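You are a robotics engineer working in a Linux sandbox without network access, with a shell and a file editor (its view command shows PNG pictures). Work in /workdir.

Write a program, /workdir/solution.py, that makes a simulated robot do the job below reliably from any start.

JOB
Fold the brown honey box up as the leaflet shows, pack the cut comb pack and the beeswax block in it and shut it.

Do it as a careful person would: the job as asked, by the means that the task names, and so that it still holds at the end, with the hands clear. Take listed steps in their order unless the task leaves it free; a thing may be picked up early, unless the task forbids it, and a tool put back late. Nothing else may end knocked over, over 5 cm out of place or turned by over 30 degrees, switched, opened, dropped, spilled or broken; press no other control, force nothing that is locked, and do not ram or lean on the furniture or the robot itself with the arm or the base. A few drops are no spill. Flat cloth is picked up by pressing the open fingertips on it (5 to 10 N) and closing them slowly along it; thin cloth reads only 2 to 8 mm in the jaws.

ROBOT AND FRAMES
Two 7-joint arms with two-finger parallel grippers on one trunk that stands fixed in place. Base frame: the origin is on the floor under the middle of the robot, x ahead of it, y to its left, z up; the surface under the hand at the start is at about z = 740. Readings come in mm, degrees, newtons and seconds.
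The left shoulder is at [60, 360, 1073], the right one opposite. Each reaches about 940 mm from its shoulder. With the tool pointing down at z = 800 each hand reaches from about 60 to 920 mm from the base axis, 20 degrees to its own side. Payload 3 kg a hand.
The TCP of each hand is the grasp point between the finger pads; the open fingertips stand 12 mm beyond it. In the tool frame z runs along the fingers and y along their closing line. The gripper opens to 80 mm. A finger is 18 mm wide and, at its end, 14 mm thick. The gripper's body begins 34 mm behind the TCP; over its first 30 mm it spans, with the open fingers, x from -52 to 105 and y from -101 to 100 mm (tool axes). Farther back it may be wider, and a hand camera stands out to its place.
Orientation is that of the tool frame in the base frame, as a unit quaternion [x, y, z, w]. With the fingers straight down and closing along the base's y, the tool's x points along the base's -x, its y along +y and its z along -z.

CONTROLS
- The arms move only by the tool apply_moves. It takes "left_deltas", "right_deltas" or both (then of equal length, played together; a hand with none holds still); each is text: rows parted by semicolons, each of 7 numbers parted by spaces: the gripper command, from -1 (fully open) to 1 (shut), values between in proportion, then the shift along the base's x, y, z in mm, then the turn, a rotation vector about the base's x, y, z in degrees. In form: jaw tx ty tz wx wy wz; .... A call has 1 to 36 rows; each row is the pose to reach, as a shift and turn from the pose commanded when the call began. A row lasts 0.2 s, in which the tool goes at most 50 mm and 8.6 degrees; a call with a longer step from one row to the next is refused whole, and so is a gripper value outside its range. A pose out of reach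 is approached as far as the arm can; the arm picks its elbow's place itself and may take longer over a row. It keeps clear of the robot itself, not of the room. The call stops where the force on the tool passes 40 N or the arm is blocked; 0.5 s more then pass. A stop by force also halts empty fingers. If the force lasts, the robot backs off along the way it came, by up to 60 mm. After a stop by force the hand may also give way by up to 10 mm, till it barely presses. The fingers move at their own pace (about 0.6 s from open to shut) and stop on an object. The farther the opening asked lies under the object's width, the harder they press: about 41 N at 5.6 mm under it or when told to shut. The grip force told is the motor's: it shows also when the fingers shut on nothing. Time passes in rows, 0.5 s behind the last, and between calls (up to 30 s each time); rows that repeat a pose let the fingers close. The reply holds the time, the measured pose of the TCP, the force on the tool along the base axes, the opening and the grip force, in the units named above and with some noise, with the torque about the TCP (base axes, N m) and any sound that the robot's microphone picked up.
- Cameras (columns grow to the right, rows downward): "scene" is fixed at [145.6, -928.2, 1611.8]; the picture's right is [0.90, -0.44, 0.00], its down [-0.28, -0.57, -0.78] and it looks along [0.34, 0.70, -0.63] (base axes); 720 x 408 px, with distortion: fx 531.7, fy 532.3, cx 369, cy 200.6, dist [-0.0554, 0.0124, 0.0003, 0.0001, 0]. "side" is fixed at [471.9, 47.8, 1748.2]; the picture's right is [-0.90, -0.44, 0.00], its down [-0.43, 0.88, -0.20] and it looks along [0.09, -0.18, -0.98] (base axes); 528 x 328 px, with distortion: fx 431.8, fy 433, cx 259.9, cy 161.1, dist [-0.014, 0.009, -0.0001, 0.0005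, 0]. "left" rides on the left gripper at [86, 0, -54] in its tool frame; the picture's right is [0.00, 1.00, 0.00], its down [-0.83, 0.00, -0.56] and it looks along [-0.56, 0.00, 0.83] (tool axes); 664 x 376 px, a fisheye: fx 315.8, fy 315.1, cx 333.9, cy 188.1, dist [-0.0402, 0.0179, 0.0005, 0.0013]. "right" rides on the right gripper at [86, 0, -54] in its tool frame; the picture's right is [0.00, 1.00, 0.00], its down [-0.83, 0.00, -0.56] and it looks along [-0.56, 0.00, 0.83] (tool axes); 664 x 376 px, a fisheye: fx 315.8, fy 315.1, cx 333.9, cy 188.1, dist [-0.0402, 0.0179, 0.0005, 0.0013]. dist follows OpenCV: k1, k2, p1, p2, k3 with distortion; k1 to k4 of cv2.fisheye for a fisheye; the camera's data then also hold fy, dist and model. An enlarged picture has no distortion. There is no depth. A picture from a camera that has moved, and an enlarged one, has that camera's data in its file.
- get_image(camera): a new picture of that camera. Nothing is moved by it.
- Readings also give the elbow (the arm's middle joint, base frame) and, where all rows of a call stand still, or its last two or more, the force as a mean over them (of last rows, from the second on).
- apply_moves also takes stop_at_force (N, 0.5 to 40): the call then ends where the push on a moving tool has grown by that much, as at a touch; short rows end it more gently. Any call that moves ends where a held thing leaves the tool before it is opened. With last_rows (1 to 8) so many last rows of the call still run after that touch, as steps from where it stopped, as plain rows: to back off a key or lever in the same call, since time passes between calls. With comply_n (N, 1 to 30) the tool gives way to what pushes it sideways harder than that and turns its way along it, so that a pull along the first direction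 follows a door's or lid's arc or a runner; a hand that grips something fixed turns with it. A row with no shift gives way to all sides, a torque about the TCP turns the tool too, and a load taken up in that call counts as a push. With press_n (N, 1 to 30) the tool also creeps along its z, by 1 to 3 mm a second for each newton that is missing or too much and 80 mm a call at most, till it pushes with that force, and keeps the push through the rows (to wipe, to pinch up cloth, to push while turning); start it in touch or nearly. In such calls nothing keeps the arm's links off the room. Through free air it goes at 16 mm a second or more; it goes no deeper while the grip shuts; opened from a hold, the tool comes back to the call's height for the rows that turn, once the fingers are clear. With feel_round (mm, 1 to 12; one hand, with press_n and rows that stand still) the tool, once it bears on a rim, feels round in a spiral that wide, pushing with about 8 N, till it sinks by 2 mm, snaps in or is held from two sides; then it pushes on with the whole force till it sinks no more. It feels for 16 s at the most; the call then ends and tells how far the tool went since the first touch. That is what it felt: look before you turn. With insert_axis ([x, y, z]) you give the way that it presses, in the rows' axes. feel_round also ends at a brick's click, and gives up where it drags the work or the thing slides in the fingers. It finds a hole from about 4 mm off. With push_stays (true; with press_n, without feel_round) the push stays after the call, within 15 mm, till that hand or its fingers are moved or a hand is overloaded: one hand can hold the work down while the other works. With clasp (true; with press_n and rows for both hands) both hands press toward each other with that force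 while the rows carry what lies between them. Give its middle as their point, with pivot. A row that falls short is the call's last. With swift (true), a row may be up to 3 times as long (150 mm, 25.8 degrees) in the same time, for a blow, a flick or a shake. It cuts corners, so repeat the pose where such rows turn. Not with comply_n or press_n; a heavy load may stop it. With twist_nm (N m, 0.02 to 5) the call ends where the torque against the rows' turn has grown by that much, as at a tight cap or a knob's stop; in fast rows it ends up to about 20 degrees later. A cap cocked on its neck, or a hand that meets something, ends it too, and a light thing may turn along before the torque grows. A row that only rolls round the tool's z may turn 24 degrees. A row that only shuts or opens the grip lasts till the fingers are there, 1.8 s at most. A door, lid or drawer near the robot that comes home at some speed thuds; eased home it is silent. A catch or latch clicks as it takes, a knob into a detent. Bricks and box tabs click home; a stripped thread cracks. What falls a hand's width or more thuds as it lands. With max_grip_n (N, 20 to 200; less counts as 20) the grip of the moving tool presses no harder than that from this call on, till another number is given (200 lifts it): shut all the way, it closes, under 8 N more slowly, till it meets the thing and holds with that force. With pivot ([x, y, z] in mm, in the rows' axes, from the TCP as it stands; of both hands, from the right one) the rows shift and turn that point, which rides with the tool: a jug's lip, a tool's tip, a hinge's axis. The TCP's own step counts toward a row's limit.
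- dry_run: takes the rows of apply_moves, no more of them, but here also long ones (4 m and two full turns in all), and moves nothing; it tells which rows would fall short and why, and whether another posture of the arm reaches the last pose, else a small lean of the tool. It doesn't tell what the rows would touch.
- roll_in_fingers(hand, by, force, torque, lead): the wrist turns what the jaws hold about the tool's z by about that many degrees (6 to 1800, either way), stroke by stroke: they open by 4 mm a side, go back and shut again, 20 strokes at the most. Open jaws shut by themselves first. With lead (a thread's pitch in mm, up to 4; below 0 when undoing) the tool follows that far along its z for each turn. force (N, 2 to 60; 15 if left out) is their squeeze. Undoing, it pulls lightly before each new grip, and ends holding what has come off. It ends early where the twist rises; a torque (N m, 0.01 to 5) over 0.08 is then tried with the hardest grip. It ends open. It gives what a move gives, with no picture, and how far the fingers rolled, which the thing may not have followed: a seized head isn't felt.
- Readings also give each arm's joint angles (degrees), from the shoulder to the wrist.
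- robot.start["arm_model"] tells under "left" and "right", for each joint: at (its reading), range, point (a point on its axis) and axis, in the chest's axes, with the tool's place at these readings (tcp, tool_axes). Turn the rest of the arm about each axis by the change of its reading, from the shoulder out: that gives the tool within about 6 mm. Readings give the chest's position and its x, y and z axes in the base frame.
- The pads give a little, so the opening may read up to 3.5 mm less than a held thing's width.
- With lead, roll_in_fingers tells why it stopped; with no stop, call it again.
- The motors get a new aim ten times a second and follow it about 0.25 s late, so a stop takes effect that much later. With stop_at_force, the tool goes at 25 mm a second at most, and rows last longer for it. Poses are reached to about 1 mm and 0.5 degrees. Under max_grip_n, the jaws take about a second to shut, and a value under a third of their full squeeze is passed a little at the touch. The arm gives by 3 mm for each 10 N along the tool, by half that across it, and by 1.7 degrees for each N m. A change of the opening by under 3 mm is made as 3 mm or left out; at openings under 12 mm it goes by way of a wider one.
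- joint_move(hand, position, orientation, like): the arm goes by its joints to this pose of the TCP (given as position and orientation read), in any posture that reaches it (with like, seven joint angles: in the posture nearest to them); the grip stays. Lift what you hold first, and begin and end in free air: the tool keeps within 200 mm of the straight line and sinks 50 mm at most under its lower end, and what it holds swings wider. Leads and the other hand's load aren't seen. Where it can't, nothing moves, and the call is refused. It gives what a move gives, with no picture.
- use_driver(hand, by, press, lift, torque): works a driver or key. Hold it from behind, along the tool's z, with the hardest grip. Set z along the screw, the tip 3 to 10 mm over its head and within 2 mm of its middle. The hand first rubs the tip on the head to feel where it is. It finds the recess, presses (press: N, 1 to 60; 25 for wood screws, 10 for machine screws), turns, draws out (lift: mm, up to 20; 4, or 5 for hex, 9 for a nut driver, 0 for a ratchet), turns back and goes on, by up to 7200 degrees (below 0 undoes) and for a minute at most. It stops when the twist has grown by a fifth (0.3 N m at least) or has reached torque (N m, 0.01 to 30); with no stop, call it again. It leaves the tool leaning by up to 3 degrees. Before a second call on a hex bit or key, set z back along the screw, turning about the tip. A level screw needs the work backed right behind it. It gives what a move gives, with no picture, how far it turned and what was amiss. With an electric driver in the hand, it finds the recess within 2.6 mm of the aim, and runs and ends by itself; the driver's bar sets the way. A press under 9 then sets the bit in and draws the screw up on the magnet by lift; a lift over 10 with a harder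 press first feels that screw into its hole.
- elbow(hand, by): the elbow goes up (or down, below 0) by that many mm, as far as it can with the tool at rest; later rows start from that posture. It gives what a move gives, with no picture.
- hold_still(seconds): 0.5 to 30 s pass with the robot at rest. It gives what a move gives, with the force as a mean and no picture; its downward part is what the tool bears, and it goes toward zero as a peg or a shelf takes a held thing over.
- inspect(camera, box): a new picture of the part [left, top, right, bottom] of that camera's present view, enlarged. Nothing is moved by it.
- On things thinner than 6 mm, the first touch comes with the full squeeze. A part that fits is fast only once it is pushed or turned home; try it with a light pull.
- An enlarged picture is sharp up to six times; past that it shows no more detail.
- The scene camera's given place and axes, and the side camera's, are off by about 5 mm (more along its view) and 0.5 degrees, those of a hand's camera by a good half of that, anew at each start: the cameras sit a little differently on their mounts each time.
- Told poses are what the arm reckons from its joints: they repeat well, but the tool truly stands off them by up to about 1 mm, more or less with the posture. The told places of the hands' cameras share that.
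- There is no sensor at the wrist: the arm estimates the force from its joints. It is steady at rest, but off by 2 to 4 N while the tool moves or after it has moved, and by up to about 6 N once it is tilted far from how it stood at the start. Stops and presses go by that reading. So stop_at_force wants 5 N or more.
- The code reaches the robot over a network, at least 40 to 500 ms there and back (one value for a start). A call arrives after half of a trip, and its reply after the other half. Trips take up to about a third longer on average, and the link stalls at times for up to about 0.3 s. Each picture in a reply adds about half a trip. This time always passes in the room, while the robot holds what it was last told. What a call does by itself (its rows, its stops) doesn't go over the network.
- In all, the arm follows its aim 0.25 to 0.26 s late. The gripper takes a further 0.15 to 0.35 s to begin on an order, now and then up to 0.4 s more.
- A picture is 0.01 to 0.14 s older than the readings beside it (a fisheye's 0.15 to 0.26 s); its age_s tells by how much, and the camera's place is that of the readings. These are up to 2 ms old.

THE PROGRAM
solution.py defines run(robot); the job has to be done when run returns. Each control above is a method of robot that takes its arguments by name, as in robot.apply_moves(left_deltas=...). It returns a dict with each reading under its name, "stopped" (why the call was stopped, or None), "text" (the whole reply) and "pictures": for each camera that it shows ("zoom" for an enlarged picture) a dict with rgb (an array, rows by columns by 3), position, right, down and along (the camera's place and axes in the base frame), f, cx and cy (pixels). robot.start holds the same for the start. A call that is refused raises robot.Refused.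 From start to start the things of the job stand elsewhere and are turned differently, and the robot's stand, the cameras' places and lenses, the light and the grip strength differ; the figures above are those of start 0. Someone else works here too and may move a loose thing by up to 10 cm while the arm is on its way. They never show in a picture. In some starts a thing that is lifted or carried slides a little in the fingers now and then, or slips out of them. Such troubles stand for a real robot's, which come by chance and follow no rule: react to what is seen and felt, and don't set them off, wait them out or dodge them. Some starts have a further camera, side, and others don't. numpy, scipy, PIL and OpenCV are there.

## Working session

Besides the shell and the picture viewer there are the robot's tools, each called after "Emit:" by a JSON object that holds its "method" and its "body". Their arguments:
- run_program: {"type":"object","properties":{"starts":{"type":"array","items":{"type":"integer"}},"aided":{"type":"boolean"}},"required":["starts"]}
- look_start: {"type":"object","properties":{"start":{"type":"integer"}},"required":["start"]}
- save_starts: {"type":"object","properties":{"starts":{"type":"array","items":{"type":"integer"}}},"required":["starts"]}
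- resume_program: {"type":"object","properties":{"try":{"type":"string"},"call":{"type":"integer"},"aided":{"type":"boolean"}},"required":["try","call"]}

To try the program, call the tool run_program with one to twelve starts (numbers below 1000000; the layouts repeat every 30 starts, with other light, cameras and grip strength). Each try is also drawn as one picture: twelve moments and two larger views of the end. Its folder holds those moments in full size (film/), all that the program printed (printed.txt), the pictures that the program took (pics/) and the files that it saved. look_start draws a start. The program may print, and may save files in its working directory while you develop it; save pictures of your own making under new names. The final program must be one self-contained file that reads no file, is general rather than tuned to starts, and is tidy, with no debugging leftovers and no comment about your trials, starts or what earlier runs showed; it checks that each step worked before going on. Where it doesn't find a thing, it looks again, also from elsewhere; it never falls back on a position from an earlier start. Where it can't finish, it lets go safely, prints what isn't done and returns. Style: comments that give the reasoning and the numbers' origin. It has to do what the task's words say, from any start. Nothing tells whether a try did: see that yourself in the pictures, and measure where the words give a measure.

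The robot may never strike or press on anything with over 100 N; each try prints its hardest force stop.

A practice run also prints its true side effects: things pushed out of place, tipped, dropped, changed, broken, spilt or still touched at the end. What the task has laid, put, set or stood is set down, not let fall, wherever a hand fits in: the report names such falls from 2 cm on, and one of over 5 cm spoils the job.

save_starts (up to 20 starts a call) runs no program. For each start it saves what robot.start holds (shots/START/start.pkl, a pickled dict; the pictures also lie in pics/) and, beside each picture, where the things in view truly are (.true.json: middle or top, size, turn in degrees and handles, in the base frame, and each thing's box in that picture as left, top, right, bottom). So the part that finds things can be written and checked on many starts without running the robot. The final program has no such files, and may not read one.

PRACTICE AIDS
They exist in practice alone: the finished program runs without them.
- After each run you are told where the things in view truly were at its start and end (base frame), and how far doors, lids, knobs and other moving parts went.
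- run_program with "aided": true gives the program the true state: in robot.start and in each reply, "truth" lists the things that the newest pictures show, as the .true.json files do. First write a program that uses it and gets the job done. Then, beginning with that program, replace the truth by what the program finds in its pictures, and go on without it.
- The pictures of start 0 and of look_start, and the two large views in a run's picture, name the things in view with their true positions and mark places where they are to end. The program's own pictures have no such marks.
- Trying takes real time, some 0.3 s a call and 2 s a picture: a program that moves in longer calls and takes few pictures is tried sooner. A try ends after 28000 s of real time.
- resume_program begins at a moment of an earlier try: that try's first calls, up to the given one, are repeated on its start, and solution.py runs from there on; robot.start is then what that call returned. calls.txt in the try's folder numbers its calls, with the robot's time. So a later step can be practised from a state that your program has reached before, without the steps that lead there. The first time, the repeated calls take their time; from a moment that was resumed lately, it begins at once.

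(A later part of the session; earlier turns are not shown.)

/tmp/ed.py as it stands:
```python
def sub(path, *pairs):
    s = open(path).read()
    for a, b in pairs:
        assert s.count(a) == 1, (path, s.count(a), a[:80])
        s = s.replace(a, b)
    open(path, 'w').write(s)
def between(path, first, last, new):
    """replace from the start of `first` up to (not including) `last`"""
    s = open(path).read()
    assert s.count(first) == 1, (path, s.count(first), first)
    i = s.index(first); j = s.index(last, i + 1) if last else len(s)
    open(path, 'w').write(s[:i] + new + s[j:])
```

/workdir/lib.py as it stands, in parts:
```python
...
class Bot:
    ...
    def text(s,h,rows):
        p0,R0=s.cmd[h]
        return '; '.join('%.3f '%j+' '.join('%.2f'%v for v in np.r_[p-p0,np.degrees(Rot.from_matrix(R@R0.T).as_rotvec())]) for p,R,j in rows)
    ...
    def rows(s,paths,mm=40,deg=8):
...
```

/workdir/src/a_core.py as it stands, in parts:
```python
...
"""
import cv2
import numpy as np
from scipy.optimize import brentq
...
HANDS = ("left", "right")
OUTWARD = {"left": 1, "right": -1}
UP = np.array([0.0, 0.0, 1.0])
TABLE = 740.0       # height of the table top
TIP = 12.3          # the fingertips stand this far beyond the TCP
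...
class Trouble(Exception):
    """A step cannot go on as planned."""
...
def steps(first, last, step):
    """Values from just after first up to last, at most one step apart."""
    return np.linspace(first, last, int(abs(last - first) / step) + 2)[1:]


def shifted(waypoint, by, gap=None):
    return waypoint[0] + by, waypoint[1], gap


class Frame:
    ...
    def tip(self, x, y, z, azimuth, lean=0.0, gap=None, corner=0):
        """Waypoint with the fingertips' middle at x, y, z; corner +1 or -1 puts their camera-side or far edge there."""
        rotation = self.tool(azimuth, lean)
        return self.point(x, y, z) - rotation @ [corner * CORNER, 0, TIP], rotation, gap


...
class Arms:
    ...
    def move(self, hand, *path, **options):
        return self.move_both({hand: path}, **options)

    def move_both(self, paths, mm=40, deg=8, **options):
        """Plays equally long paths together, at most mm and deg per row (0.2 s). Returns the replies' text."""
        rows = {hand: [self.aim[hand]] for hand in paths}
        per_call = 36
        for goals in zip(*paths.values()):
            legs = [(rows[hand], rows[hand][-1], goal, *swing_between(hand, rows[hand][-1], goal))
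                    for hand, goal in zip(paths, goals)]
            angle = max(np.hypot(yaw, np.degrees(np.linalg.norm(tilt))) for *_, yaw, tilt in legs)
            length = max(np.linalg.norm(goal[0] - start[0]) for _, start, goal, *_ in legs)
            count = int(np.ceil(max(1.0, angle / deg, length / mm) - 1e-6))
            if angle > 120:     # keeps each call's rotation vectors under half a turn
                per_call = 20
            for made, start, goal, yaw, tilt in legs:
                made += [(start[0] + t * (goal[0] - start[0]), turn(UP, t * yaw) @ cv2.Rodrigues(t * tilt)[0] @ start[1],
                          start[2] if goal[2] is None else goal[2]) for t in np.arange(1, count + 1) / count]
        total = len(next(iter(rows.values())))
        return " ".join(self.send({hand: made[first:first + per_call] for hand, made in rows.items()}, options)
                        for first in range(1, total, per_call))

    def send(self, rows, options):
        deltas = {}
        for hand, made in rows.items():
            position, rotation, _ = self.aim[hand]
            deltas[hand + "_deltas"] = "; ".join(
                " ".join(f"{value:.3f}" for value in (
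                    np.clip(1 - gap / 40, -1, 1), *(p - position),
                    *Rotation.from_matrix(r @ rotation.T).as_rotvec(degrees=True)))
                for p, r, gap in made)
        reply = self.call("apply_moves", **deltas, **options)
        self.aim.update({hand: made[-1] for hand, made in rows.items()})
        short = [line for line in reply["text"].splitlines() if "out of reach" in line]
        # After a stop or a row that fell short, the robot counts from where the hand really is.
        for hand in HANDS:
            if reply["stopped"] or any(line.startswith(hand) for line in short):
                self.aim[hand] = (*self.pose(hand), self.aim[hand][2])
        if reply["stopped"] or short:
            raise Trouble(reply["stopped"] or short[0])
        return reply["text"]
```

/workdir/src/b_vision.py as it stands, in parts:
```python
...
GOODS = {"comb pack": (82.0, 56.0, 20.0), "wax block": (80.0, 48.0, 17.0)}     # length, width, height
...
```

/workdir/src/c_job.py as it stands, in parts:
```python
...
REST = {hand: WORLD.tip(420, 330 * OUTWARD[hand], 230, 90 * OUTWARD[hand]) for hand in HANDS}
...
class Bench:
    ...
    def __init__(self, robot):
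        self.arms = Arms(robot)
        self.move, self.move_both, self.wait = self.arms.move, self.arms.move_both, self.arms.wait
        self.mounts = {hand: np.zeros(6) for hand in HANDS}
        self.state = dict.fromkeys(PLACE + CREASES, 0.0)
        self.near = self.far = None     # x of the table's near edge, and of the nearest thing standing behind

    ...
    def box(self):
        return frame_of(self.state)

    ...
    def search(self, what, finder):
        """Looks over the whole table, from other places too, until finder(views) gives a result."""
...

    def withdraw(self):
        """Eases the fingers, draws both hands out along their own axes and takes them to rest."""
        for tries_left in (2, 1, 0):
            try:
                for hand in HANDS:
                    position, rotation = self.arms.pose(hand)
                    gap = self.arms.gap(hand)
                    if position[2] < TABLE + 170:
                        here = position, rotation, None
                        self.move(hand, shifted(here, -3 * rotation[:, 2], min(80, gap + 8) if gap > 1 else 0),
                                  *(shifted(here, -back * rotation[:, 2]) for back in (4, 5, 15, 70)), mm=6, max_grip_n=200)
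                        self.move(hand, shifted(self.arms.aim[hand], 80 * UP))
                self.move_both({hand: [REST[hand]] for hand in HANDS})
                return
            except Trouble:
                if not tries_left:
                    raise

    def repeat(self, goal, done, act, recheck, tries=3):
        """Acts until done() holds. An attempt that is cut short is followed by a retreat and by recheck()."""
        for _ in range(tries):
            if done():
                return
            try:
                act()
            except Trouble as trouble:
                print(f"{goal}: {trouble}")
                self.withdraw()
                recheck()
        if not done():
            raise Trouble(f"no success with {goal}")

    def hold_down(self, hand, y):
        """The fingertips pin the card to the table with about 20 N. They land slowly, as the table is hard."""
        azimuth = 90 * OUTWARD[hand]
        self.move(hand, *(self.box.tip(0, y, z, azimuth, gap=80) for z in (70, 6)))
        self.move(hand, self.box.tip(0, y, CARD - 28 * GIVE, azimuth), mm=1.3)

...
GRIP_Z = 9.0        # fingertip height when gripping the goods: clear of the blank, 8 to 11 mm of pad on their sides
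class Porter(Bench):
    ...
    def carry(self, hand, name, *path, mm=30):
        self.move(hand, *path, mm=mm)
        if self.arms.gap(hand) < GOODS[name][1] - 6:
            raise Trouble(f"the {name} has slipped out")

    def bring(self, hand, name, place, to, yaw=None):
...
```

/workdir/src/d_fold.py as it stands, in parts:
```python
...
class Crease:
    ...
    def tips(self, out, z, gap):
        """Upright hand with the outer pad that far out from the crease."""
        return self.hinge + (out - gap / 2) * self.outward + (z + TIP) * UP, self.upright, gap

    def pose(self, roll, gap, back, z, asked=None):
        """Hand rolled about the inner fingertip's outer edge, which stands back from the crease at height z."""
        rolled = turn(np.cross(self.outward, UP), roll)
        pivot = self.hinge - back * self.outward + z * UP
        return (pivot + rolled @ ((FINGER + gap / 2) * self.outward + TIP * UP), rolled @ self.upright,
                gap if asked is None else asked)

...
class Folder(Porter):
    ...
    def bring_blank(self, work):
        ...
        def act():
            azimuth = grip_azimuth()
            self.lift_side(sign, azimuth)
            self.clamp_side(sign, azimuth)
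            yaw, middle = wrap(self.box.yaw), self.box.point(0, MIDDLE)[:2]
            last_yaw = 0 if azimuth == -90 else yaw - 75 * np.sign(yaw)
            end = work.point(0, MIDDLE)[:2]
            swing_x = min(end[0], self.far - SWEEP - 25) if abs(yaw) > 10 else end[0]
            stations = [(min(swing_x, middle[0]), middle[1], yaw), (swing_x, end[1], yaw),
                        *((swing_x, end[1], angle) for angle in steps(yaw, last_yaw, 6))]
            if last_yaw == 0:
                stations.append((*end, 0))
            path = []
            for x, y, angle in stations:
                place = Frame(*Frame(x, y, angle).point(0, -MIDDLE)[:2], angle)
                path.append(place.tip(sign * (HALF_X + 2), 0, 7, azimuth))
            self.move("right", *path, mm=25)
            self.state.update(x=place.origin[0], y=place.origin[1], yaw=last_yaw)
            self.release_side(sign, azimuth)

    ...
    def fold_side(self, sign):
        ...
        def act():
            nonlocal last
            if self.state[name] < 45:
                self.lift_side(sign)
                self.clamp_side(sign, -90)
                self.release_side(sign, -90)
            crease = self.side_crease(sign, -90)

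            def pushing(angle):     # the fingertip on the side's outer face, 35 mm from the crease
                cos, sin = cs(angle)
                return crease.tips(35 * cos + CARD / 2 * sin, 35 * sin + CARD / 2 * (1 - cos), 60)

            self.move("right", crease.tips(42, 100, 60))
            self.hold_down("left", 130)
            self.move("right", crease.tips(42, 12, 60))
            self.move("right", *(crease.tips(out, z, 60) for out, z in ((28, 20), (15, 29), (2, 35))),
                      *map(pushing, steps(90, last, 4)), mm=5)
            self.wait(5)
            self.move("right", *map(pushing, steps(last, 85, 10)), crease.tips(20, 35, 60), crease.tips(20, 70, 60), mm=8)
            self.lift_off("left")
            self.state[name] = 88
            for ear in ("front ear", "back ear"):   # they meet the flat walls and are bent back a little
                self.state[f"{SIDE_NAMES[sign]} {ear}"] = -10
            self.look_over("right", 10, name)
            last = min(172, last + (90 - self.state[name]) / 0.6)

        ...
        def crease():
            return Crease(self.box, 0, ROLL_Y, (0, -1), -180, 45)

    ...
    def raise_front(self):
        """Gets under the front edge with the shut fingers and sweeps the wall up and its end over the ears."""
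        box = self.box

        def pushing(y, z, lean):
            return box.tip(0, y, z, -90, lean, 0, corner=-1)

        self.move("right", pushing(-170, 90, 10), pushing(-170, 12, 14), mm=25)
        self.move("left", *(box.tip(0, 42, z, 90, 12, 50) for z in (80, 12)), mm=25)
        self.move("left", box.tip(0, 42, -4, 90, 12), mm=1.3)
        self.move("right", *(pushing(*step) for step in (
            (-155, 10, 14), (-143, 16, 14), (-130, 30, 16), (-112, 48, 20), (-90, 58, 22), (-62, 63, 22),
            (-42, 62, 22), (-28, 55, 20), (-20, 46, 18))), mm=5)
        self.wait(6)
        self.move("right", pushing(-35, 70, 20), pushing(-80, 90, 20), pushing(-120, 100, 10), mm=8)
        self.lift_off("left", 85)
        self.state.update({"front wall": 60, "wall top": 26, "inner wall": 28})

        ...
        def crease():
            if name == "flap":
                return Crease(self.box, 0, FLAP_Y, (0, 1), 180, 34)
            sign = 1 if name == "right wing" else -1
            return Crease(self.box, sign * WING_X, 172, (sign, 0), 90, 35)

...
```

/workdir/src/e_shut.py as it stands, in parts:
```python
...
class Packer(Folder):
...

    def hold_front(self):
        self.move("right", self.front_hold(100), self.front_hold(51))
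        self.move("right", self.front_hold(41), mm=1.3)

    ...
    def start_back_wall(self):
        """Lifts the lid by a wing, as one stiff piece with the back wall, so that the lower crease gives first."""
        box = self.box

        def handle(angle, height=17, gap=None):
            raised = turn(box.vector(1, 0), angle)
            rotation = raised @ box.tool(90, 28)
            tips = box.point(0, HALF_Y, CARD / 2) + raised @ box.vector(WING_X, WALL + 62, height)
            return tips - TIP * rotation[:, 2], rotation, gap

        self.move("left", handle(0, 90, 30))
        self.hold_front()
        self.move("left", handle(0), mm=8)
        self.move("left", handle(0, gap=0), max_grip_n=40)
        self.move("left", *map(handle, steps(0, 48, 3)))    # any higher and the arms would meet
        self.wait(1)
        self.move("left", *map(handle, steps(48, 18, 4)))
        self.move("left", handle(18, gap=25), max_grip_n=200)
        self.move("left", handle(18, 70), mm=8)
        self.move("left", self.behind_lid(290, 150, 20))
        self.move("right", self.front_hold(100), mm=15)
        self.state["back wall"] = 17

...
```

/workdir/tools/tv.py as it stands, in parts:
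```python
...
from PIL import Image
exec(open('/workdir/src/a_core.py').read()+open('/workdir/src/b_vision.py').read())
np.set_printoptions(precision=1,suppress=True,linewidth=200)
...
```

```bash
cd /workdir; cat src/b_vision.py; cat exp/e16*
```

```text
# ---------------------------------------------------------------------------------------------- the blank

CARD = 3.0                                  # thickness of the card; the creases turn about its middle plane
HALF_X, HALF_Y, WALL = 76.5, 61.5, 43.1     # the bottom's creases and the height of the walls
EAR_Y, ROLL_Y, LID_Y, FLAP_Y, WING_X = 58.3, -108.0, 104.6, 217.5, 72.0     # the other creases, blank lying flat
LID = FLAP_Y - LID_Y
MIDDLE = 48.0       # Y of the flat blank's middle
SWEEP = 215.0       # the flat blank's corners lie within this radius of its middle
SIDE_NAMES = {1: "right", -1: "left"}


def both_halves(*corners):
    return [(sign * x, y) for x, y in corners for sign in (1, -1)]


def panels():
    """name: (parent, a point of the crease, direction away from the crease, corners), traced from the flat blank."""
    found = {
        "bottom": (None, (0, 0), (0, 1), both_halves((HALF_X, -HALF_Y), (HALF_X, HALF_Y))),
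        "front wall": ("bottom", (0, -HALF_Y), (0, -1), both_halves((78, -HALF_Y), (78, -104.6))),
        "wall top": ("front wall", (0, -104.6), (0, -1), both_halves((74, -104.6), (73.7, -111.3))),
        "inner wall": ("wall top", (0, -111.3), (0, -1), both_halves((73.7, -111.3), (70.8, -153))),
        "back wall": ("bottom", (0, HALF_Y), (0, 1), both_halves((76.3, HALF_Y), (76.3, LID_Y))),
        "lid": ("back wall", (0, LID_Y), (0, 1), both_halves((72.5, LID_Y), (72.5, FLAP_Y))),
        "flap": ("lid", (0, FLAP_Y), (0, 1), both_halves((67, FLAP_Y), (55.5, 251.5)))}
    for sign, side in SIDE_NAMES.items():
        for name, (parent, (x, y), (u, v), corners) in {
            "side": ("bottom", (HALF_X, 0), (1, 0), [(HALF_X, -59), (119.7, -59), (119.7, 59), (HALF_X, 59)]),
            "front ear": (side + " side", (0, -EAR_Y), (0, -1),
                          [(79.7, -EAR_Y), (117.7, -EAR_Y), (117.7, -94.7), (107.5, -114.7), (79.7, -114.7)]),
            "back ear": (side + " side", (0, EAR_Y), (0, 1),
                         [(79.7, EAR_Y), (117.7, EAR_Y), (117.7, 88), (107.5, 108), (79.7, 108)]),
            "wing": ("lid", (WING_X, 0), (1, 0), [(WING_X, 109.5), (79, 111), (86, 115.5), (93, 123.5), (100.5, 135),
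                                                  (107, 148), (107, 197), (WING_X, 210.5)]),
        }.items():
            found[f"{side} {name}"] = parent, (sign * x, y), (sign * u, v), [(sign * a, b) for a, b in corners]
    return found


def slab(corners, height):
    return np.array([(x, y, z) for z in (0.0, height) for x, y in corners])


PANELS = panels()
SLABS = {name: slab(panel[3], CARD) for name, panel in PANELS.items()}
CREASES = [name for name in PANELS if name != "bottom"]
PLACE = ["x", "y", "yaw"]
GOODS = {"comb pack": (82.0, 56.0, 20.0), "wax block": (80.0, 48.0, 17.0)}     # length, width, height


def frame_of(state):
    return Frame(state["x"], state["y"], state["yaw"])


def box_pieces(state):
    """Corners of every panel in the base frame. A state holds the box's place and the angle of each crease."""
    frame = frame_of(state)
    placed = {"bottom": (frame.axes, frame.origin)}
    for name in CREASES:
        parent, (x, y), (u, v), _ = PANELS[name]
        axes, origin = placed[parent]
        pivot, folded = np.array([x, y, CARD / 2]), turn([v, -u, 0], state[name])
        placed[name] = axes @ folded, origin + axes @ (pivot - folded @ pivot)
    return [SLABS[name] @ axes.T + origin for name, (axes, origin) in placed.items()]


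def block_pieces(name, floor):
    """The same for one of the goods, lying on a floor that high above the table."""
    length, width, height = GOODS[name]
    corners = slab(both_halves((length / 2, -width / 2), (length / 2, width / 2)), height) + floor * UP
    return lambda state: [corners @ frame_of(state).axes.T + frame_of(state).origin]


# ---------------------------------------------------------------------------------------------- vision

class View:
    """A hand camera's picture. Shapes are compared with it by the shadow they would cast on the table from the lens."""

    def __init__(self, picture, mount):
        self.picture = picture
        self.set_mount(mount)
        rgb = cv2.GaussianBlur(picture["rgb"].astype(np.float32), (0, 0), 0.8) + 1
        # The green table serves as colour reference, which takes out the camera's cast and exposure.
        lit = rgb[rgb[..., 1] > 50]
        redness = lit[:, 0] / lit[:, 1]
        rgb /= np.median(lit[redness < np.percentile(redness, 10) + 0.06], axis=0)
        red, blue = np.log(rgb[..., 0] / rgb[..., 1]), np.log(rgb[..., 2] / rgb[..., 1])
        # Log colour ratios (red, blue) against the table: card (0.26, -0.11), wax and comb (0.3 to 0.4, -0.5),
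        # the comb's label (0.16, -0.04) and 1.7 times as bright, the grey robot (0.13, 0.07).
        self.table = ((red < 0.08) & (np.abs(blue) < 0.12) & (rgb[..., 1] > 0.3)).astype(np.float32)
        self.card = ((red > 0.19) & (red < 0.42) & (blue > -0.28) & (blue < -0.03)).astype(np.float32)
        self.yellow = ((red > 0.18) & (blue < -0.28)).astype(np.float32)
        self.label = ((red > 0.1) & (red < 0.21) & (np.abs(blue + 0.06) < 0.09) & (rgb[..., 1] > 1.2)).astype(np.float32)
        self.warmth = rgb[..., 0] - rgb[..., 1]     # zero on the table, in shadow too, so edges are not biased

    def set_mount(self, mount):
        """Corrects the told camera pose by a shift (mm) and a turn (degrees) in the camera's own axes."""
        told = np.column_stack([self.picture[axis] for axis in ("right", "down", "along")])
        self.position = self.picture["position"] + told @ mount[:3]
        self.axes = told @ cv2.Rodrigues(np.radians(mount[3:]))[0]

    def cast(self, points):
        rays = points - self.position
        return self.position[:2] + rays[..., :2] * (TABLE - self.position[2]) / np.minimum(rays[..., 2:], -1)

    def rays(self, xy, height=0.0):
        """Directions, in camera axes, to places at a height above the table."""
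        return (np.concatenate([xy, np.full(xy.shape[:-1] + (1,), TABLE + height)], -1) - self.position) @ self.axes

    def sample(self, layer, xy, height=0.0):
        """Values of a picture layer at a 2-D array of places; zero outside the picture."""
        x, y, z = np.moveaxis(self.rays(xy, height), -1, 0)
        radius = np.hypot(x, y) + 1e-9
        angle = np.arctan2(radius, z)
        scale = angle * np.polyval([*self.picture["dist"][::-1], 1], angle ** 2) / radius
        columns = self.picture["cx"] + self.picture["f"] * x * scale
        rows = self.picture["cy"] + self.picture["fy"] * y * scale
        return cv2.remap(layer, columns.astype(np.float32), rows.astype(np.float32), cv2.INTER_LINEAR)


class Grid:
    """A raster over a part of the table; its rows run along the base's y and its columns along x."""

    def __init__(self, low, high, cell):
        self.low, self.cell = np.asarray(low, float), cell
        self.xy = np.stack(np.meshgrid(*(np.arange(a, b, cell) for a, b in zip(low, high))), -1)

    def paint(self, shapes):
        mask = np.zeros(self.xy.shape[:2], np.uint8)
        for shape in shapes:
            corners = np.round((shape - self.low) / self.cell * 16).astype(np.int32)
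            cv2.fillConvexPoly(mask, cv2.convexHull(corners), 1, shift=4)
        return mask


TABLE_GRID = Grid((150, -600), (950, 600), 4)


def best_match(layers, templates, period):
    """Slides and turns templates (convex shapes about the origin, one list per layer) over layers on TABLE_GRID.

    Returns the best place and the mean value of the layers under the templates there."""
    cell = TABLE_GRID.cell
    reach = cell * np.ceil(max(np.linalg.norm(shape, axis=1).max() for shapes in templates for shape in shapes) / cell)
    window = Grid((-reach, -reach), (reach + 1, reach + 1), cell)
    best = {}, -np.inf
    for yaw in range(0, period, 5):
        masks = [window.paint([shape @ turn(UP, yaw)[:2, :2].T for shape in shapes]).astype(np.float32)
                 for shapes in templates]
        score = sum(cv2.filter2D(layer, -1, mask, borderType=cv2.BORDER_CONSTANT) for layer, mask in zip(layers, masks))
        score /= np.sum(masks)
        if score.max() > best[1]:
            x, y = TABLE_GRID.xy.reshape(-1, 2)[score.argmax()]
            best = {"x": x, "y": y, "yaw": wrap(yaw)}, score.max()
    return best


def climb(views, layers, grid, pieces, state, moves):
    """Changes one value after another, by the offsets in moves, so that the shape covers the most of the layers."""
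    maps = [view.sample(layer, grid.xy) for view, layer in zip(views, layers)]

    def cover(trial):
        corners = pieces(trial)
        return sum(values[grid.paint([view.cast(piece) for piece in corners]) > 0].sum()
                   for view, values in zip(views, maps))

    for name, offsets in moves:
        state = max(({**state, name: state[name] + offset} for offset in sorted(offsets, key=abs)), key=cover)
    return state


def find_blank(views):
    """Rough place of the flat blank anywhere on the table, or None."""
    evidence = np.clip(sum(view.sample(view.card - view.table, TABLE_GRID.xy) for view in views), -1, 1)
    place, score = best_match([evidence], [[corners[:, :2] for corners in SLABS.values()]], 360)
    return place if score > 0.6 else None


def find_block(name, views, floor=0.0):
    """Frame of one of the goods, its X along the long side, or None."""
    length, width, height = GOODS[name]

    def evidence(layer):
        return np.max([view.sample(getattr(view, layer), TABLE_GRID.xy, floor + height) for view in views], axis=0)

    def band(first, last):
        return np.array([(x, y) for x in (first, last) for y in (-width / 2 + 3, width / 2 - 3)])

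    if name == "comb pack":     # orange ends, and a pale label across the middle 30 mm
        place, score = best_match([evidence("yellow"), evidence("label") - evidence("yellow")],
                                  [[band(-38, -19), band(19, 38)], [band(-11, 11)]], 180)
    else:
        place, score = best_match([evidence("yellow") - evidence("label")], [[band(3 - length / 2, length / 2 - 3)]], 180)
    if score < 0.7:
        return None
    grid = Grid((place["x"] - 90, place["y"] - 90), (place["x"] + 90, place["y"] + 90), 0.75)
    layers = [2 * np.maximum(view.yellow, view.label * (name == "comb pack")) - 1 for view in views]
    moves = [(key, step * np.arange(-3, 4)) for step in (2, 1, 0.4) for key in PLACE]
    return frame_of(climb(views, layers, grid, block_pieces(name, floor), place, moves))


def outline(view, pieces):
    """Points on the rim of the pieces' joint shadow, as weights of the pieces' corners, and the outward normals."""
    shadows = [view.cast(piece) for piece in pieces]
    firsts = np.cumsum([0] + [len(piece) for piece in pieces])
    weights, normals, hulls = [], [], []
    for shadow, first in zip(shadows, firsts):
        ring = cv2.convexHull(shadow.astype(np.float32), returnPoints=False)[:, 0]
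        sides = shadow[np.roll(ring, -1)] - shadow[ring]
        lengths = np.linalg.norm(sides, axis=1)
        outward = sides[:, ::-1] * [1, -1] / lengths[:, None]
        hulls.append((outward, (outward * shadow[ring]).sum(1)))
        for a, b, length, normal in zip(ring, np.roll(ring, -1), lengths, outward):
            for along in np.arange(2.5, length - 2, 4) / length:
                weight = np.zeros(firsts[-1])
                weight[[first + a, first + b]] = 1 - along, along
                weights.append(weight)
                normals.append(normal)
    weights, normals = np.array(weights), np.array(normals)
    points = view.cast(weights @ np.vstack(pieces))
    free = np.ones(len(points), bool)
    for margin in (0.2, 2.5, 5):    # also drops the rims of slits, which are too narrow to show the table
        for outward, limits in hulls:
            free &= ((points + margin * normals) @ outward.T > limits).any(1)
    return weights[free], normals[free]


def find_edges(view, pieces, reach):
    """Searches across the expected rim for steps from card to table.

    Returns the rim points that found one (weights, normals), the rays to the steps, and how many points were in plain view."""
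    weights, normals = outline(view, pieces)
    points = view.cast(weights @ np.vstack(pieces))
    pixel = np.linalg.norm(view.rays(points), axis=1) / view.picture["f"]      # mm on the table
    count = int(reach / np.median(pixel)) + 4
    offsets = np.arange(-count, count + 1) * pixel[:, None]
    lines = points[:, None] + offsets[..., None] * normals[:, None]
    across = normals[:, None, ::-1] * [1, -1]
    warmth = np.mean([view.sample(view.warmth, lines + side * across) for side in (-1.2, 0, 1.2)], axis=0)
    card, table = view.sample(view.card, lines) > 0.5, view.sample(view.table, lines) > 0.5
    drop = warmth[:, 2:-4] - warmth[:, 4:-2]
    is_step = (card[:, :-6] | card[:, 1:-5]) & table[:, 6:] & (drop > 0.05)
    is_step &= (drop >= np.roll(drop, 1, axis=1)) & (drop >= np.roll(drop, -1, axis=1))
    is_step[:, [0, -1]] = False
    found = np.flatnonzero(is_step.any(1))
    nearest = np.where(is_step, np.abs(offsets[:, 3:-3]), np.inf).argmin(1)[found]
    before, peak, after = (drop[found, nearest + i] for i in (-1, 0, 1))
    distance = offsets[found, nearest + 3] + pixel[found] * 0.5 * (after - before) / (2 * peak - before - after + 1e-6)
    plain = (card | table)[:, [count - 3, count + 3]].all(1).sum()
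    return weights[found], normals[found], view.rays(points[found] + distance[:, None] * normals[found]), plain


def fit_box(views, state, spread, mount=None):
    """Fits the values named in spread (their prior standard deviations) to the box's rim in the views.

    With a mount, the camera's six mount errors are fitted too. Returns the state, the mount and the share of
    the visible rim that agrees."""
    names = list(spread)
    prior = np.array([state[name] for name in names] + [0.0] * 6 * (mount is not None))
    sigma = np.array([*spread.values()] + [3, 3, 3, 0.3, 0.3, 0.3] * (mount is not None))     # as told of the mounts
    values = prior.copy()
    if mount is not None:
        values[-6:] = mount

    def pieces_for(trial):
        if mount is not None:
            for view in views:
                view.set_mount(trial[-6:])
        return box_pieces({**state, **dict(zip(names, trial))})

    def misses(trial):
        corners = np.vstack(pieces_for(trial))
        return np.concatenate([
            ((view.cast(weights @ corners) - view.cast(view.position + rays @ view.axes.T)) * normals).sum(1)
            for view, (weights, normals, rays, _) in zip(views, edges)])

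    for reach in (14, 10, 7, 5, 3, 2.5):
        pieces = pieces_for(values)
        edges = [find_edges(view, pieces, reach) for view in views]
        miss = misses(values)
        slopes = np.column_stack([(misses(values + 0.05 * unit) - miss) / 0.05 for unit in np.eye(len(values))])
        change = np.zeros(len(values))
        for scale in reach / np.array([2, 3, 4, 4]):    # robust least squares: far-off edges lose their weight
            weighted = slopes.T / (1 + ((miss + slopes @ change) / scale) ** 2) ** 2
            change = -np.linalg.solve(weighted @ slopes + np.diag(sigma ** -2.0),
                                      weighted @ miss + (values - prior) / sigma ** 2)
        values = values + change
    agreeing = np.sum(np.abs(misses(values)) < 1.5) / max(sum(edge[3] for edge in edges), 40)
    return {**state, **dict(zip(names, values))}, values[-6:] if mount is not None else None, agreeing
def run(robot):
    b=Bot(robot); b.pic('side'); B=truebox(b); P=lambda *a,**k:pinch_pose(B,*a,**k)
    b.go('right',P(-50,17,0,13,ask=12),P(-50,17,0,13,ask=12,lean=-20),mm=3,deg=4)
    for z in (12,10,8,6):
        b.go('right',P(-50,z,0,13,ask=12,lean=-20),mm=1)
        if b.force('right')[2]>12: break
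    b.go('right',P(-53.3,z,0,9.5,ask=0,lean=-20),max_grip_n=20)
    p,R=b.cmd['right']
    for k in range(1,7):
        Q=rot(B.d(0,1,0),2*k); b.go('right',(p-0.5*k*UP,Q@R),deg=1)
        if b.force('right')[2]>32: break
    b.go('right',(*b.cmd['right'],J(20)),max_grip_n=200)
    b.go('right',P(-43,25,0,30,lean=-30),P(-43,90,0,30),mm=10); print(b.angles())
```

```bash
cd /workdir; cat runs/047_start5/printed.txt; tail -22 runs/047_start5/log.txt | cut -c1-330; echo; grep -n 'fold_side\|hold_down' runs/047_start13/log.txt | head -12 | cut -c1-200; echo; sed -n 1,400p runs/028_start5/log.txt | tail -32 | cut -c1-200
```

```text
folding the right side: left hand out of reach, approached as far as the arm can: row 11 (row 11: the arm would meet the other arm; short by 6.0 mm and 0.0 degrees)
Stopped: left hand out of reach, approached as far as the arm can: row 1 (row 1: the arm would meet the other arm; short by 3.0 mm and 0.0 degrees). Not done: fold the sides up, fold the ears in, roll and lock the front wall, crease the wings and the flap, raise the back wall, pack the goods, shut the lid.
The hands could not be drawn clear: left hand out of reach, approached as far as the arm can: row 1 (row 1: the arm would meet the other arm; short by 3.0 mm and 0.0 degrees).
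 82  154.7 stroke:785 box 483 -44 742 y-90.5 t0 R(132.3 1.5 109.7)(52.7 0.3 109.7) g79.6 f0.0 F(-2 -0 -4) 
 83  156.3 view:487 box 483 -44 742 y-90.5 t0 R(-9.8 -23.2 165.8)(-89.4 -24.2 165.7) g79.6 f0.2 F(1 0 -3) 
 84  156.3 view:488 box 483 -44 742 y-90.5 t0 get_image 
    SEE 483.5 -44.7 y-90.4 err(0.7 0.5 0.1) rs=43/41 ag 0.98 0.97 True
 85  159.1 clamp_side:812 box 483 -44 742 y-90.5 t0 R(119.3 1.3 8.6)(39.7 1.0 8.4) g79.6 f0.0 F(0 1 -1) 
 86  160.5 clamp_side:813 box 483 -44 742 y-90.5 t0 R(119.4 1.0 3.8)(39.8 0.7 3.6) g79.6 f0.0 F(0 1 -0) 
 87  162.2 clamp_side:814 box 483 -46 741 y-90.0 t0 R(78.2 0.2 5.0)(75.4 0.3 5.0) g2.8 f22.0 F(1 2 -0) rs=89 
 88  163.4 clamp_side:817 box 483 -47 743 y-90.0 t1 R(78.2 0.1 7.5)(75.4 0.2 7.5) g2.8 f22.0 F(2 0 -3) 
 89  168.6 act:851 box 473 -46 743 y0.4 t1 R(77.5 0.1 7.5)(74.7 0.1 7.5) g2.8 f21.6 F(-1 -0 -2) ls=1 rs=88 
 90  170.2 release_side:821 box 469 -46 742 y-0.4 t0 R(120.2 1.4 7.1)(40.2 0.6 7.3) g80.0 f0.1 F(-1 -2 -2) rs=50 
 91  171.6 release_side:822 box 469 -46 742 y-0.4 t0 R(119.7 1.0 97.2)(39.7 0.3 97.4) g80.0 f0.0 F(1 1 -2) 
 92  174.0 view:487 box 469 -46 742 y-0.4 t0 R(-22.0 -20.8 164.8)(-102.0 -21.4 164.8) g80.0 f0.0 F(1 -1 -2) 
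 93  174.0 view:488 box 469 -46 742 y-0.4 t0 get_image 
    SEE 468.1 -45.2 y-0.4 err(-0.9 0.8 -0.0) rs=54/50 ag 0.96 0.97 True
 94  176.5 act:878 box 469 -46 742 y-0.4 t0 R(117.3 1.2 99.4)(57.3 1.2 99.6) g60.0 f0.1 F(1 -2 -1) 
 95  179.8 hold_down:597 box 469 -46 742 y-0.4 t0 L(-42.0 136.3 72.2)(38.0 136.3 72.4) g80.0 f0.0 F(0 -0 2)  left hand out of reach, approached as far as the arm can: row 11 (row 11: the arm would meet the other arm; short by 6.0 mm and 0.0 degrees)
 96  181.3 withdraw:571 box 469 -46 742 y-0.4 t0 L(-41.6 136.2 77.1)(38.4 136.2 77.3) g80.0 f0.1 F(0 0 0)  left hand out of reach, approached as far as the arm can: row 4 (row 4: the arm would meet the other arm; short by 5.0 mm and 0.0 degrees)
 97  182.1 withdraw:571 box 469 -46 742 y-0.4 t0 L(-41.5 136.4 77.4)(38.5 136.4 77.6) g80.0 f0.0 F(-0 0 0)  left hand out of reach, approached as far as the arm can: row 1 (row 1: the arm would meet the other arm; short by 3.0 mm and 0.0 degrees)
 98  182.9 withdraw:571 box 469 -46 742 y-0.4 t0 L(-41.5 136.4 77.3)(38.5 136.4 77.5) g80.0 f0.0 F(0 0 0)  left hand out of reach, approached as far as the arm can: row 1 (row 1: the arm would meet the other arm; short by 3.0 mm and 0.0 degrees)
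 99  183.8 withdraw:571 box 469 -46 742 y-0.4 t0 L(-41.5 136.4 77.4)(38.5 136.4 77.6) g80.0 f0.0 F(0 0 0)  left hand out of reach, approached as far as the arm can: row 1 (row 1: the arm would meet the other arm; short by 3.0 mm and 0.0 degrees)
100  184.6 withdraw:571 box 469 -46 742 y-0.4 t0 L(-41.5 136.4 77.4)(38.5 136.4 77.6) g80.0 f0.1 F(-0 0 0)  left hand out of reach, approached as far as the arm can: row 1 (row 1: the arm would meet the other arm; short by 3.0 mm and 0.0 degrees)
101  185.5 withdraw:571 box 469 -46 742 y-0.4 t0 L(-41.5 136.4 77.4)(38.5 136.4 77.6) g80.0 f0.1 F(0 0 0)  left hand out of reach, approached as far as the arm can: row 1 (row 1: the arm would meet the other arm; short by 3.0 mm and 0.0 degrees)

135:119  232.7 hold_down:597 box 468 -48 742 y-0.7 t0 L(-39.4 129.9 6.6)(40.0 130.4 6.8) g79.4 f0.0 F(0 -1 -0) 
136:120  235.2 hold_down:598 box 468 -48 741 y-0.7 t0 L(-38.9 131.1 2.6)(40.7 131.6 2.8) g79.6 f0.8 F(-8 3 20) 
184:163  334.2 hold_down:597 box 490 -47 742 y0.4 t0 L(-38.2 129.3 6.6)(41.2 129.0 6.4) g79.4 f0.1 F(0 -0 -0) 
185:164  336.7 hold_down:598 box 490 -47 741 y0.4 t0 L(-37.7 130.0 2.5)(41.7 129.7 2.5) g79.4 f0.0 F(-7 4 19) 
199:176  369.5 hold_down:597 box 493 -48 742 y1.1 t0 R(40.9 -128.4 5.8)(-39.1 -127.8 5.8) g80.0 f0.0 F(1 -1 1) 
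200:177  372.0 hold_down:598 box 493 -48 742 y1.1 t0 R(41.1 -128.4 3.5)(-38.8 -127.9 3.3) g79.9 f0.1 F(-7 -2 25) 
235:208  453.9 hold_down:597 box 492 -42 742 y1.1 t0 L(-38.2 130.3 5.4)(41.8 130.1 5.6) g80.0 f0.0 F(1 0 -2) 
236:209  456.4 hold_down:598 box 492 -42 741 y1.1 t0 L(-37.7 130.8 2.5)(42.3 130.7 2.7) g80.0 f0.0 F(-6 5 18) 
262:233  542.4 hold_down:597 box 494 -41 741 y1.4 t0 L(-38.1 160.3 6.2)(41.9 159.9 6.4) g80.0 f0.1 F(0 0 -1) 
263:234  544.9 hold_down:598 box 494 -41 742 y1.4 t0 L(-37.9 160.3 2.5)(42.1 159.9 2.7) g80.0 f0.0 F(-5 3 19) 

 339.8 run:284 box 465 -45 742 y0 t1 R(-1.2 -62.6 15.9)(-1.2 -49.8 15.8) g12.8 f2.9 F(-1 0 -2) e2 iw=121 fw=90 wt=52 lfe=90 bw=1 rlw=1 ls=87 rs=87 lbe=81 rbe=82
 341.5 run:286 box 465 -45 741 y0 t0 R(-0.5 -62.8 13.1)(-0.5 -50.0 13.0) g12.8 f3.6 F(-2 0 4) e1 bw=0
 342.5 run:286 box 465 -45 741 y0 t0 R(0.1 -62.4 12.3)(0.1 -49.6 12.3) g12.8 f3.1 F(-4 -1 6) e2 iw=120 wt=53
 343.5 run:286 box 465 -44 742 y0 t0 R(0.4 -63.4 11.0)(0.5 -50.7 11.0) g12.7 f2.5 F(-2 0 9) e3 ls=88 rs=88
 344.6 run:286 box 466 -44 742 y0 t0 R(-0.1 -63.4 10.1)(-0.1 -50.9 10.0) g12.5 f2.8 F(-4 1 13) e4 wt=55
 345.9 run:288 box 466 -44 742 y-1 t1 R(1.3 -62.7 9.6)(1.1 -53.7 9.5) g9.0 f22.0 F(-5 -0 13) e4 iw=121 fw=91 l=1 wt=58 bw=-2
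 346.9 run:291 box 466 -44 742 y-1 t1 R(1.4 -62.7 10.0)(1.2 -53.8 10.0) g8.9 f22.7 F(-4 -3 15) e5 iw=120 wt=59
 348.0 run:291 box 467 -44 743 y-1 t1 R(0.4 -62.8 10.9)(0.2 -53.9 10.9) g8.9 f22.1 F(-5 -0 15) e6 wt=60 bw=-1
 349.0 run:291 box 467 -44 744 y-1 t1 R(0.6 -62.6 11.8)(0.4 -53.7 11.8) g8.9 f22.2 F(-6 -3 18) e7 iw=119 wt=61 rlw=2
 350.1 run:291 box 467 -44 744 y-1 t2 R(0.6 -62.7 12.3)(0.4 -53.7 12.3) g9.0 f21.5 F(-7 -3 21) e8 iw=116 fw=90 wt=64
 351.1 run:291 box 467 -44 744 y-1 t2 R(0.7 -62.8 12.9)(0.5 -53.7 12.9) g9.1 f22.2 F(-9 -3 24) e9 iw=111 wt=69
 352.1 run:291 box 467 -44 745 y0 t3 R(-0.3 -62.8 13.8)(-0.4 -53.5 13.8) g9.3 f22.5 F(-9 -5 28) e11 iw=101 wt=79 ls=89 rs=89
 353.4 run:293 box 468 -44 742 y0 t0 R(-2.9 -67.1 15.2)(-2.9 -46.7 15.3) g20.4 f0.0 F(-14 -2 35) e12 iw=98 fw=91 l=0 wt=82 bw=0 heard: click, click
 356.0 run:294 box 468 -44 742 y0 t0 R(-4.1 -73.7 88.2)(-4.0 -43.5 88.2) g30.2 f0.0 F(-2 1 -1) e2 iw=97 fw=89
```

```bash
cd /workdir; cat > /tmp/e.py <<'EOF'
exec(open('tools/ed.py').read())
sub('src/a_core.py',
('import cv2\n', 'import re\n\nimport cv2\n'),
('''    def move_both(self, paths, mm=40, deg=8, **options):
        """Plays equally long paths together, at most mm and deg per row (0.2 s). Returns the replies' text."""''',
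'''    def move_both(self, paths, mm=40, deg=8, laden=False, **options):
        """Plays equally long paths together, at most mm and deg per row (0.2 s). Returns the replies' text."""'''),
('''for hand, made in rows.items()}, options)
''', '''for hand, made in rows.items()}, laden, options)
'''),
('def send(self, rows, options):', 'def send(self, rows, laden, options):'),
('''        if reply["stopped"] or short:
            raise''', '''        slip = re.search(r"row (\\d+).*left the tool", reply["stopped"] or "")
        if slip and not laden:      # card that yields between the fingers is reported like a dropped load
            rest = {hand: made[int(slip[1]) - 1:] for hand, made in rows.items()}
            return reply["text"] + self.move_both(rest, **options)
        if reply["stopped"] or short:
            raise'''))
between('src/c_job.py', '    def withdraw(self):', '    def repeat(self', '''    def withdraw(self):
        """Takes both hands to rest. The one that pins the box leaves last, so that the box cannot come along."""
        waiting = sorted(HANDS, key=lambda hand: hand == self.holder)
        for _ in range(6):
            hand = waiting.pop(0)
            try:
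                self.draw_out(hand)
            except Trouble:     # the other hand may be in the way
                waiting.append(hand)
            if not waiting:
                self.holder = None
                return
        raise Trouble("a hand is caught")

    def draw_out(self, hand):
        """Eases the fingers and backs the hand out along its own axis."""
        position, rotation = self.arms.pose(hand)
        gap = self.arms.gap(hand)
        if position[2] < TABLE + 170:
            here, axis = (position, rotation, None), rotation[:, 2]
            self.move(hand, shifted(here, -3 * axis), shifted(here, -4 * axis, min(80, gap + 25) if gap > 1 else 0),
                      *(shifted(here, -back * axis) for back in (5, 6, 15, 70)), mm=6, max_grip_n=200)
            self.move(hand, shifted(self.arms.aim[hand], 80 * UP))
        self.move(hand, REST[hand])

''')
sub('src/c_job.py',
('''        self.near = self.far''', '''        self.holder = None              # the hand that pins the box
        self.near = self.far'''),
('''        azimuth = 90 * OUTWARD[hand]
        self.move(hand, *(self.box.tip(0, y, z, azimuth, gap=80)''', '''        self.holder, azimuth = hand, 90 * OUTWARD[hand]
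        self.move(hand, *(self.box.tip(0, y, z, azimuth, gap=80)'''),
('''        self.move(hand, *path, mm=mm)
        if self.arms.gap(hand) < GOODS[name][1] - 6:
            raise Trouble(f"the {name} has slipped out")
''', '''        """Moves with one of the goods in the hand. If the move is cut short, it is lowered before the hand lets go."""
        def held():
            return self.arms.gap(hand) > GOODS[name][1] - 6

        try:
            self.move(hand, *path, mm=mm, laden=True)
        except Trouble:
            if held():
                above = self.arms.pose(hand)[0][2] - TIP - TABLE - GRIP_Z
                self.move(hand, shifted(self.arms.aim[hand], -above * UP), mm=2, stop_at_force=6)
            raise
        if not held():
            raise Trouble(f"the {name} has slipped out")
'''))
sub('src/d_fold.py',
('self.move("right", *path, mm=25)', 'self.move("right", *path, mm=25, laden=True)'),
('''            self.hold_down("left", 130)
            self.move("right", crease.tips(42, 12, 60))''', '''            self.hold_down("left", 150)
            self.move("right", crease.tips(42, 12, 60))'''),
('''        self.move("left", *(box.tip(0, 42, z, 90, 12, 50)''', '''        self.holder = "left"
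        self.move("left", *(box.tip(0, 42, z, 90, 12, 50)'''))
sub('src/e_shut.py',
('''    def hold_front(self):
''', '''    def hold_front(self):
        self.holder = "right"
'''),
('*map(handle, steps(0, 48, 3)))', '*map(handle, steps(0, 48, 3)), laden=True)'))
EOF
python3 /tmp/e.py; cat tools/ed.py; sed -n '/def withdraw/,/def repeat/p' src/c_job.py; ./mkd; timeout 500 python3 dev/smoke.py 5 | tail -5
```

```text
def sub(path, *pairs):
    s = open(path).read()
    for a, b in pairs:
        assert s.count(a) == 1, (path, s.count(a), a[:80])
        s = s.replace(a, b)
    open(path, 'w').write(s)
def between(path, first, last, new):
    """replace from the start of `first` up to (not including) `last`"""
    s = open(path).read()
    assert s.count(first) == 1, (path, s.count(first), first)
    i = s.index(first); j = s.index(last, i + 1) if last else len(s)
    open(path, 'w').write(s[:i] + new + s[j:])
    def withdraw(self):
        """Takes both hands to rest. The one that pins the box leaves last, so that the box cannot come along."""
        waiting = sorted(HANDS, key=lambda hand: hand == self.holder)
        for _ in range(6):
            hand = waiting.pop(0)
            try:
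                self.draw_out(hand)
            except Trouble:     # the other hand may be in the way
                waiting.append(hand)
            if not waiting:
                self.holder = None
                return
        raise Trouble("a hand is caught")

    def draw_out(self, hand):
        """Eases the fingers and backs the hand out along its own axis."""
        position, rotation = self.arms.pose(hand)
        gap = self.arms.gap(hand)
        if position[2] < TABLE + 170:
            here, axis = (position, rotation, None), rotation[:, 2]
            self.move(hand, shifted(here, -3 * axis), shifted(here, -4 * axis, min(80, gap + 25) if gap > 1 else 0),
                      *(shifted(here, -back * axis) for back in (5, 6, 15, 70)), mm=6, max_grip_n=200)
            self.move(hand, shifted(self.arms.aim[hand], 80 * UP))
        self.move(hand, REST[hand])

    def repeat(self, goal, done, act, recheck, tries=3):
The box is folded, packed and shut.
time 833.0999999999996 calls 455
```

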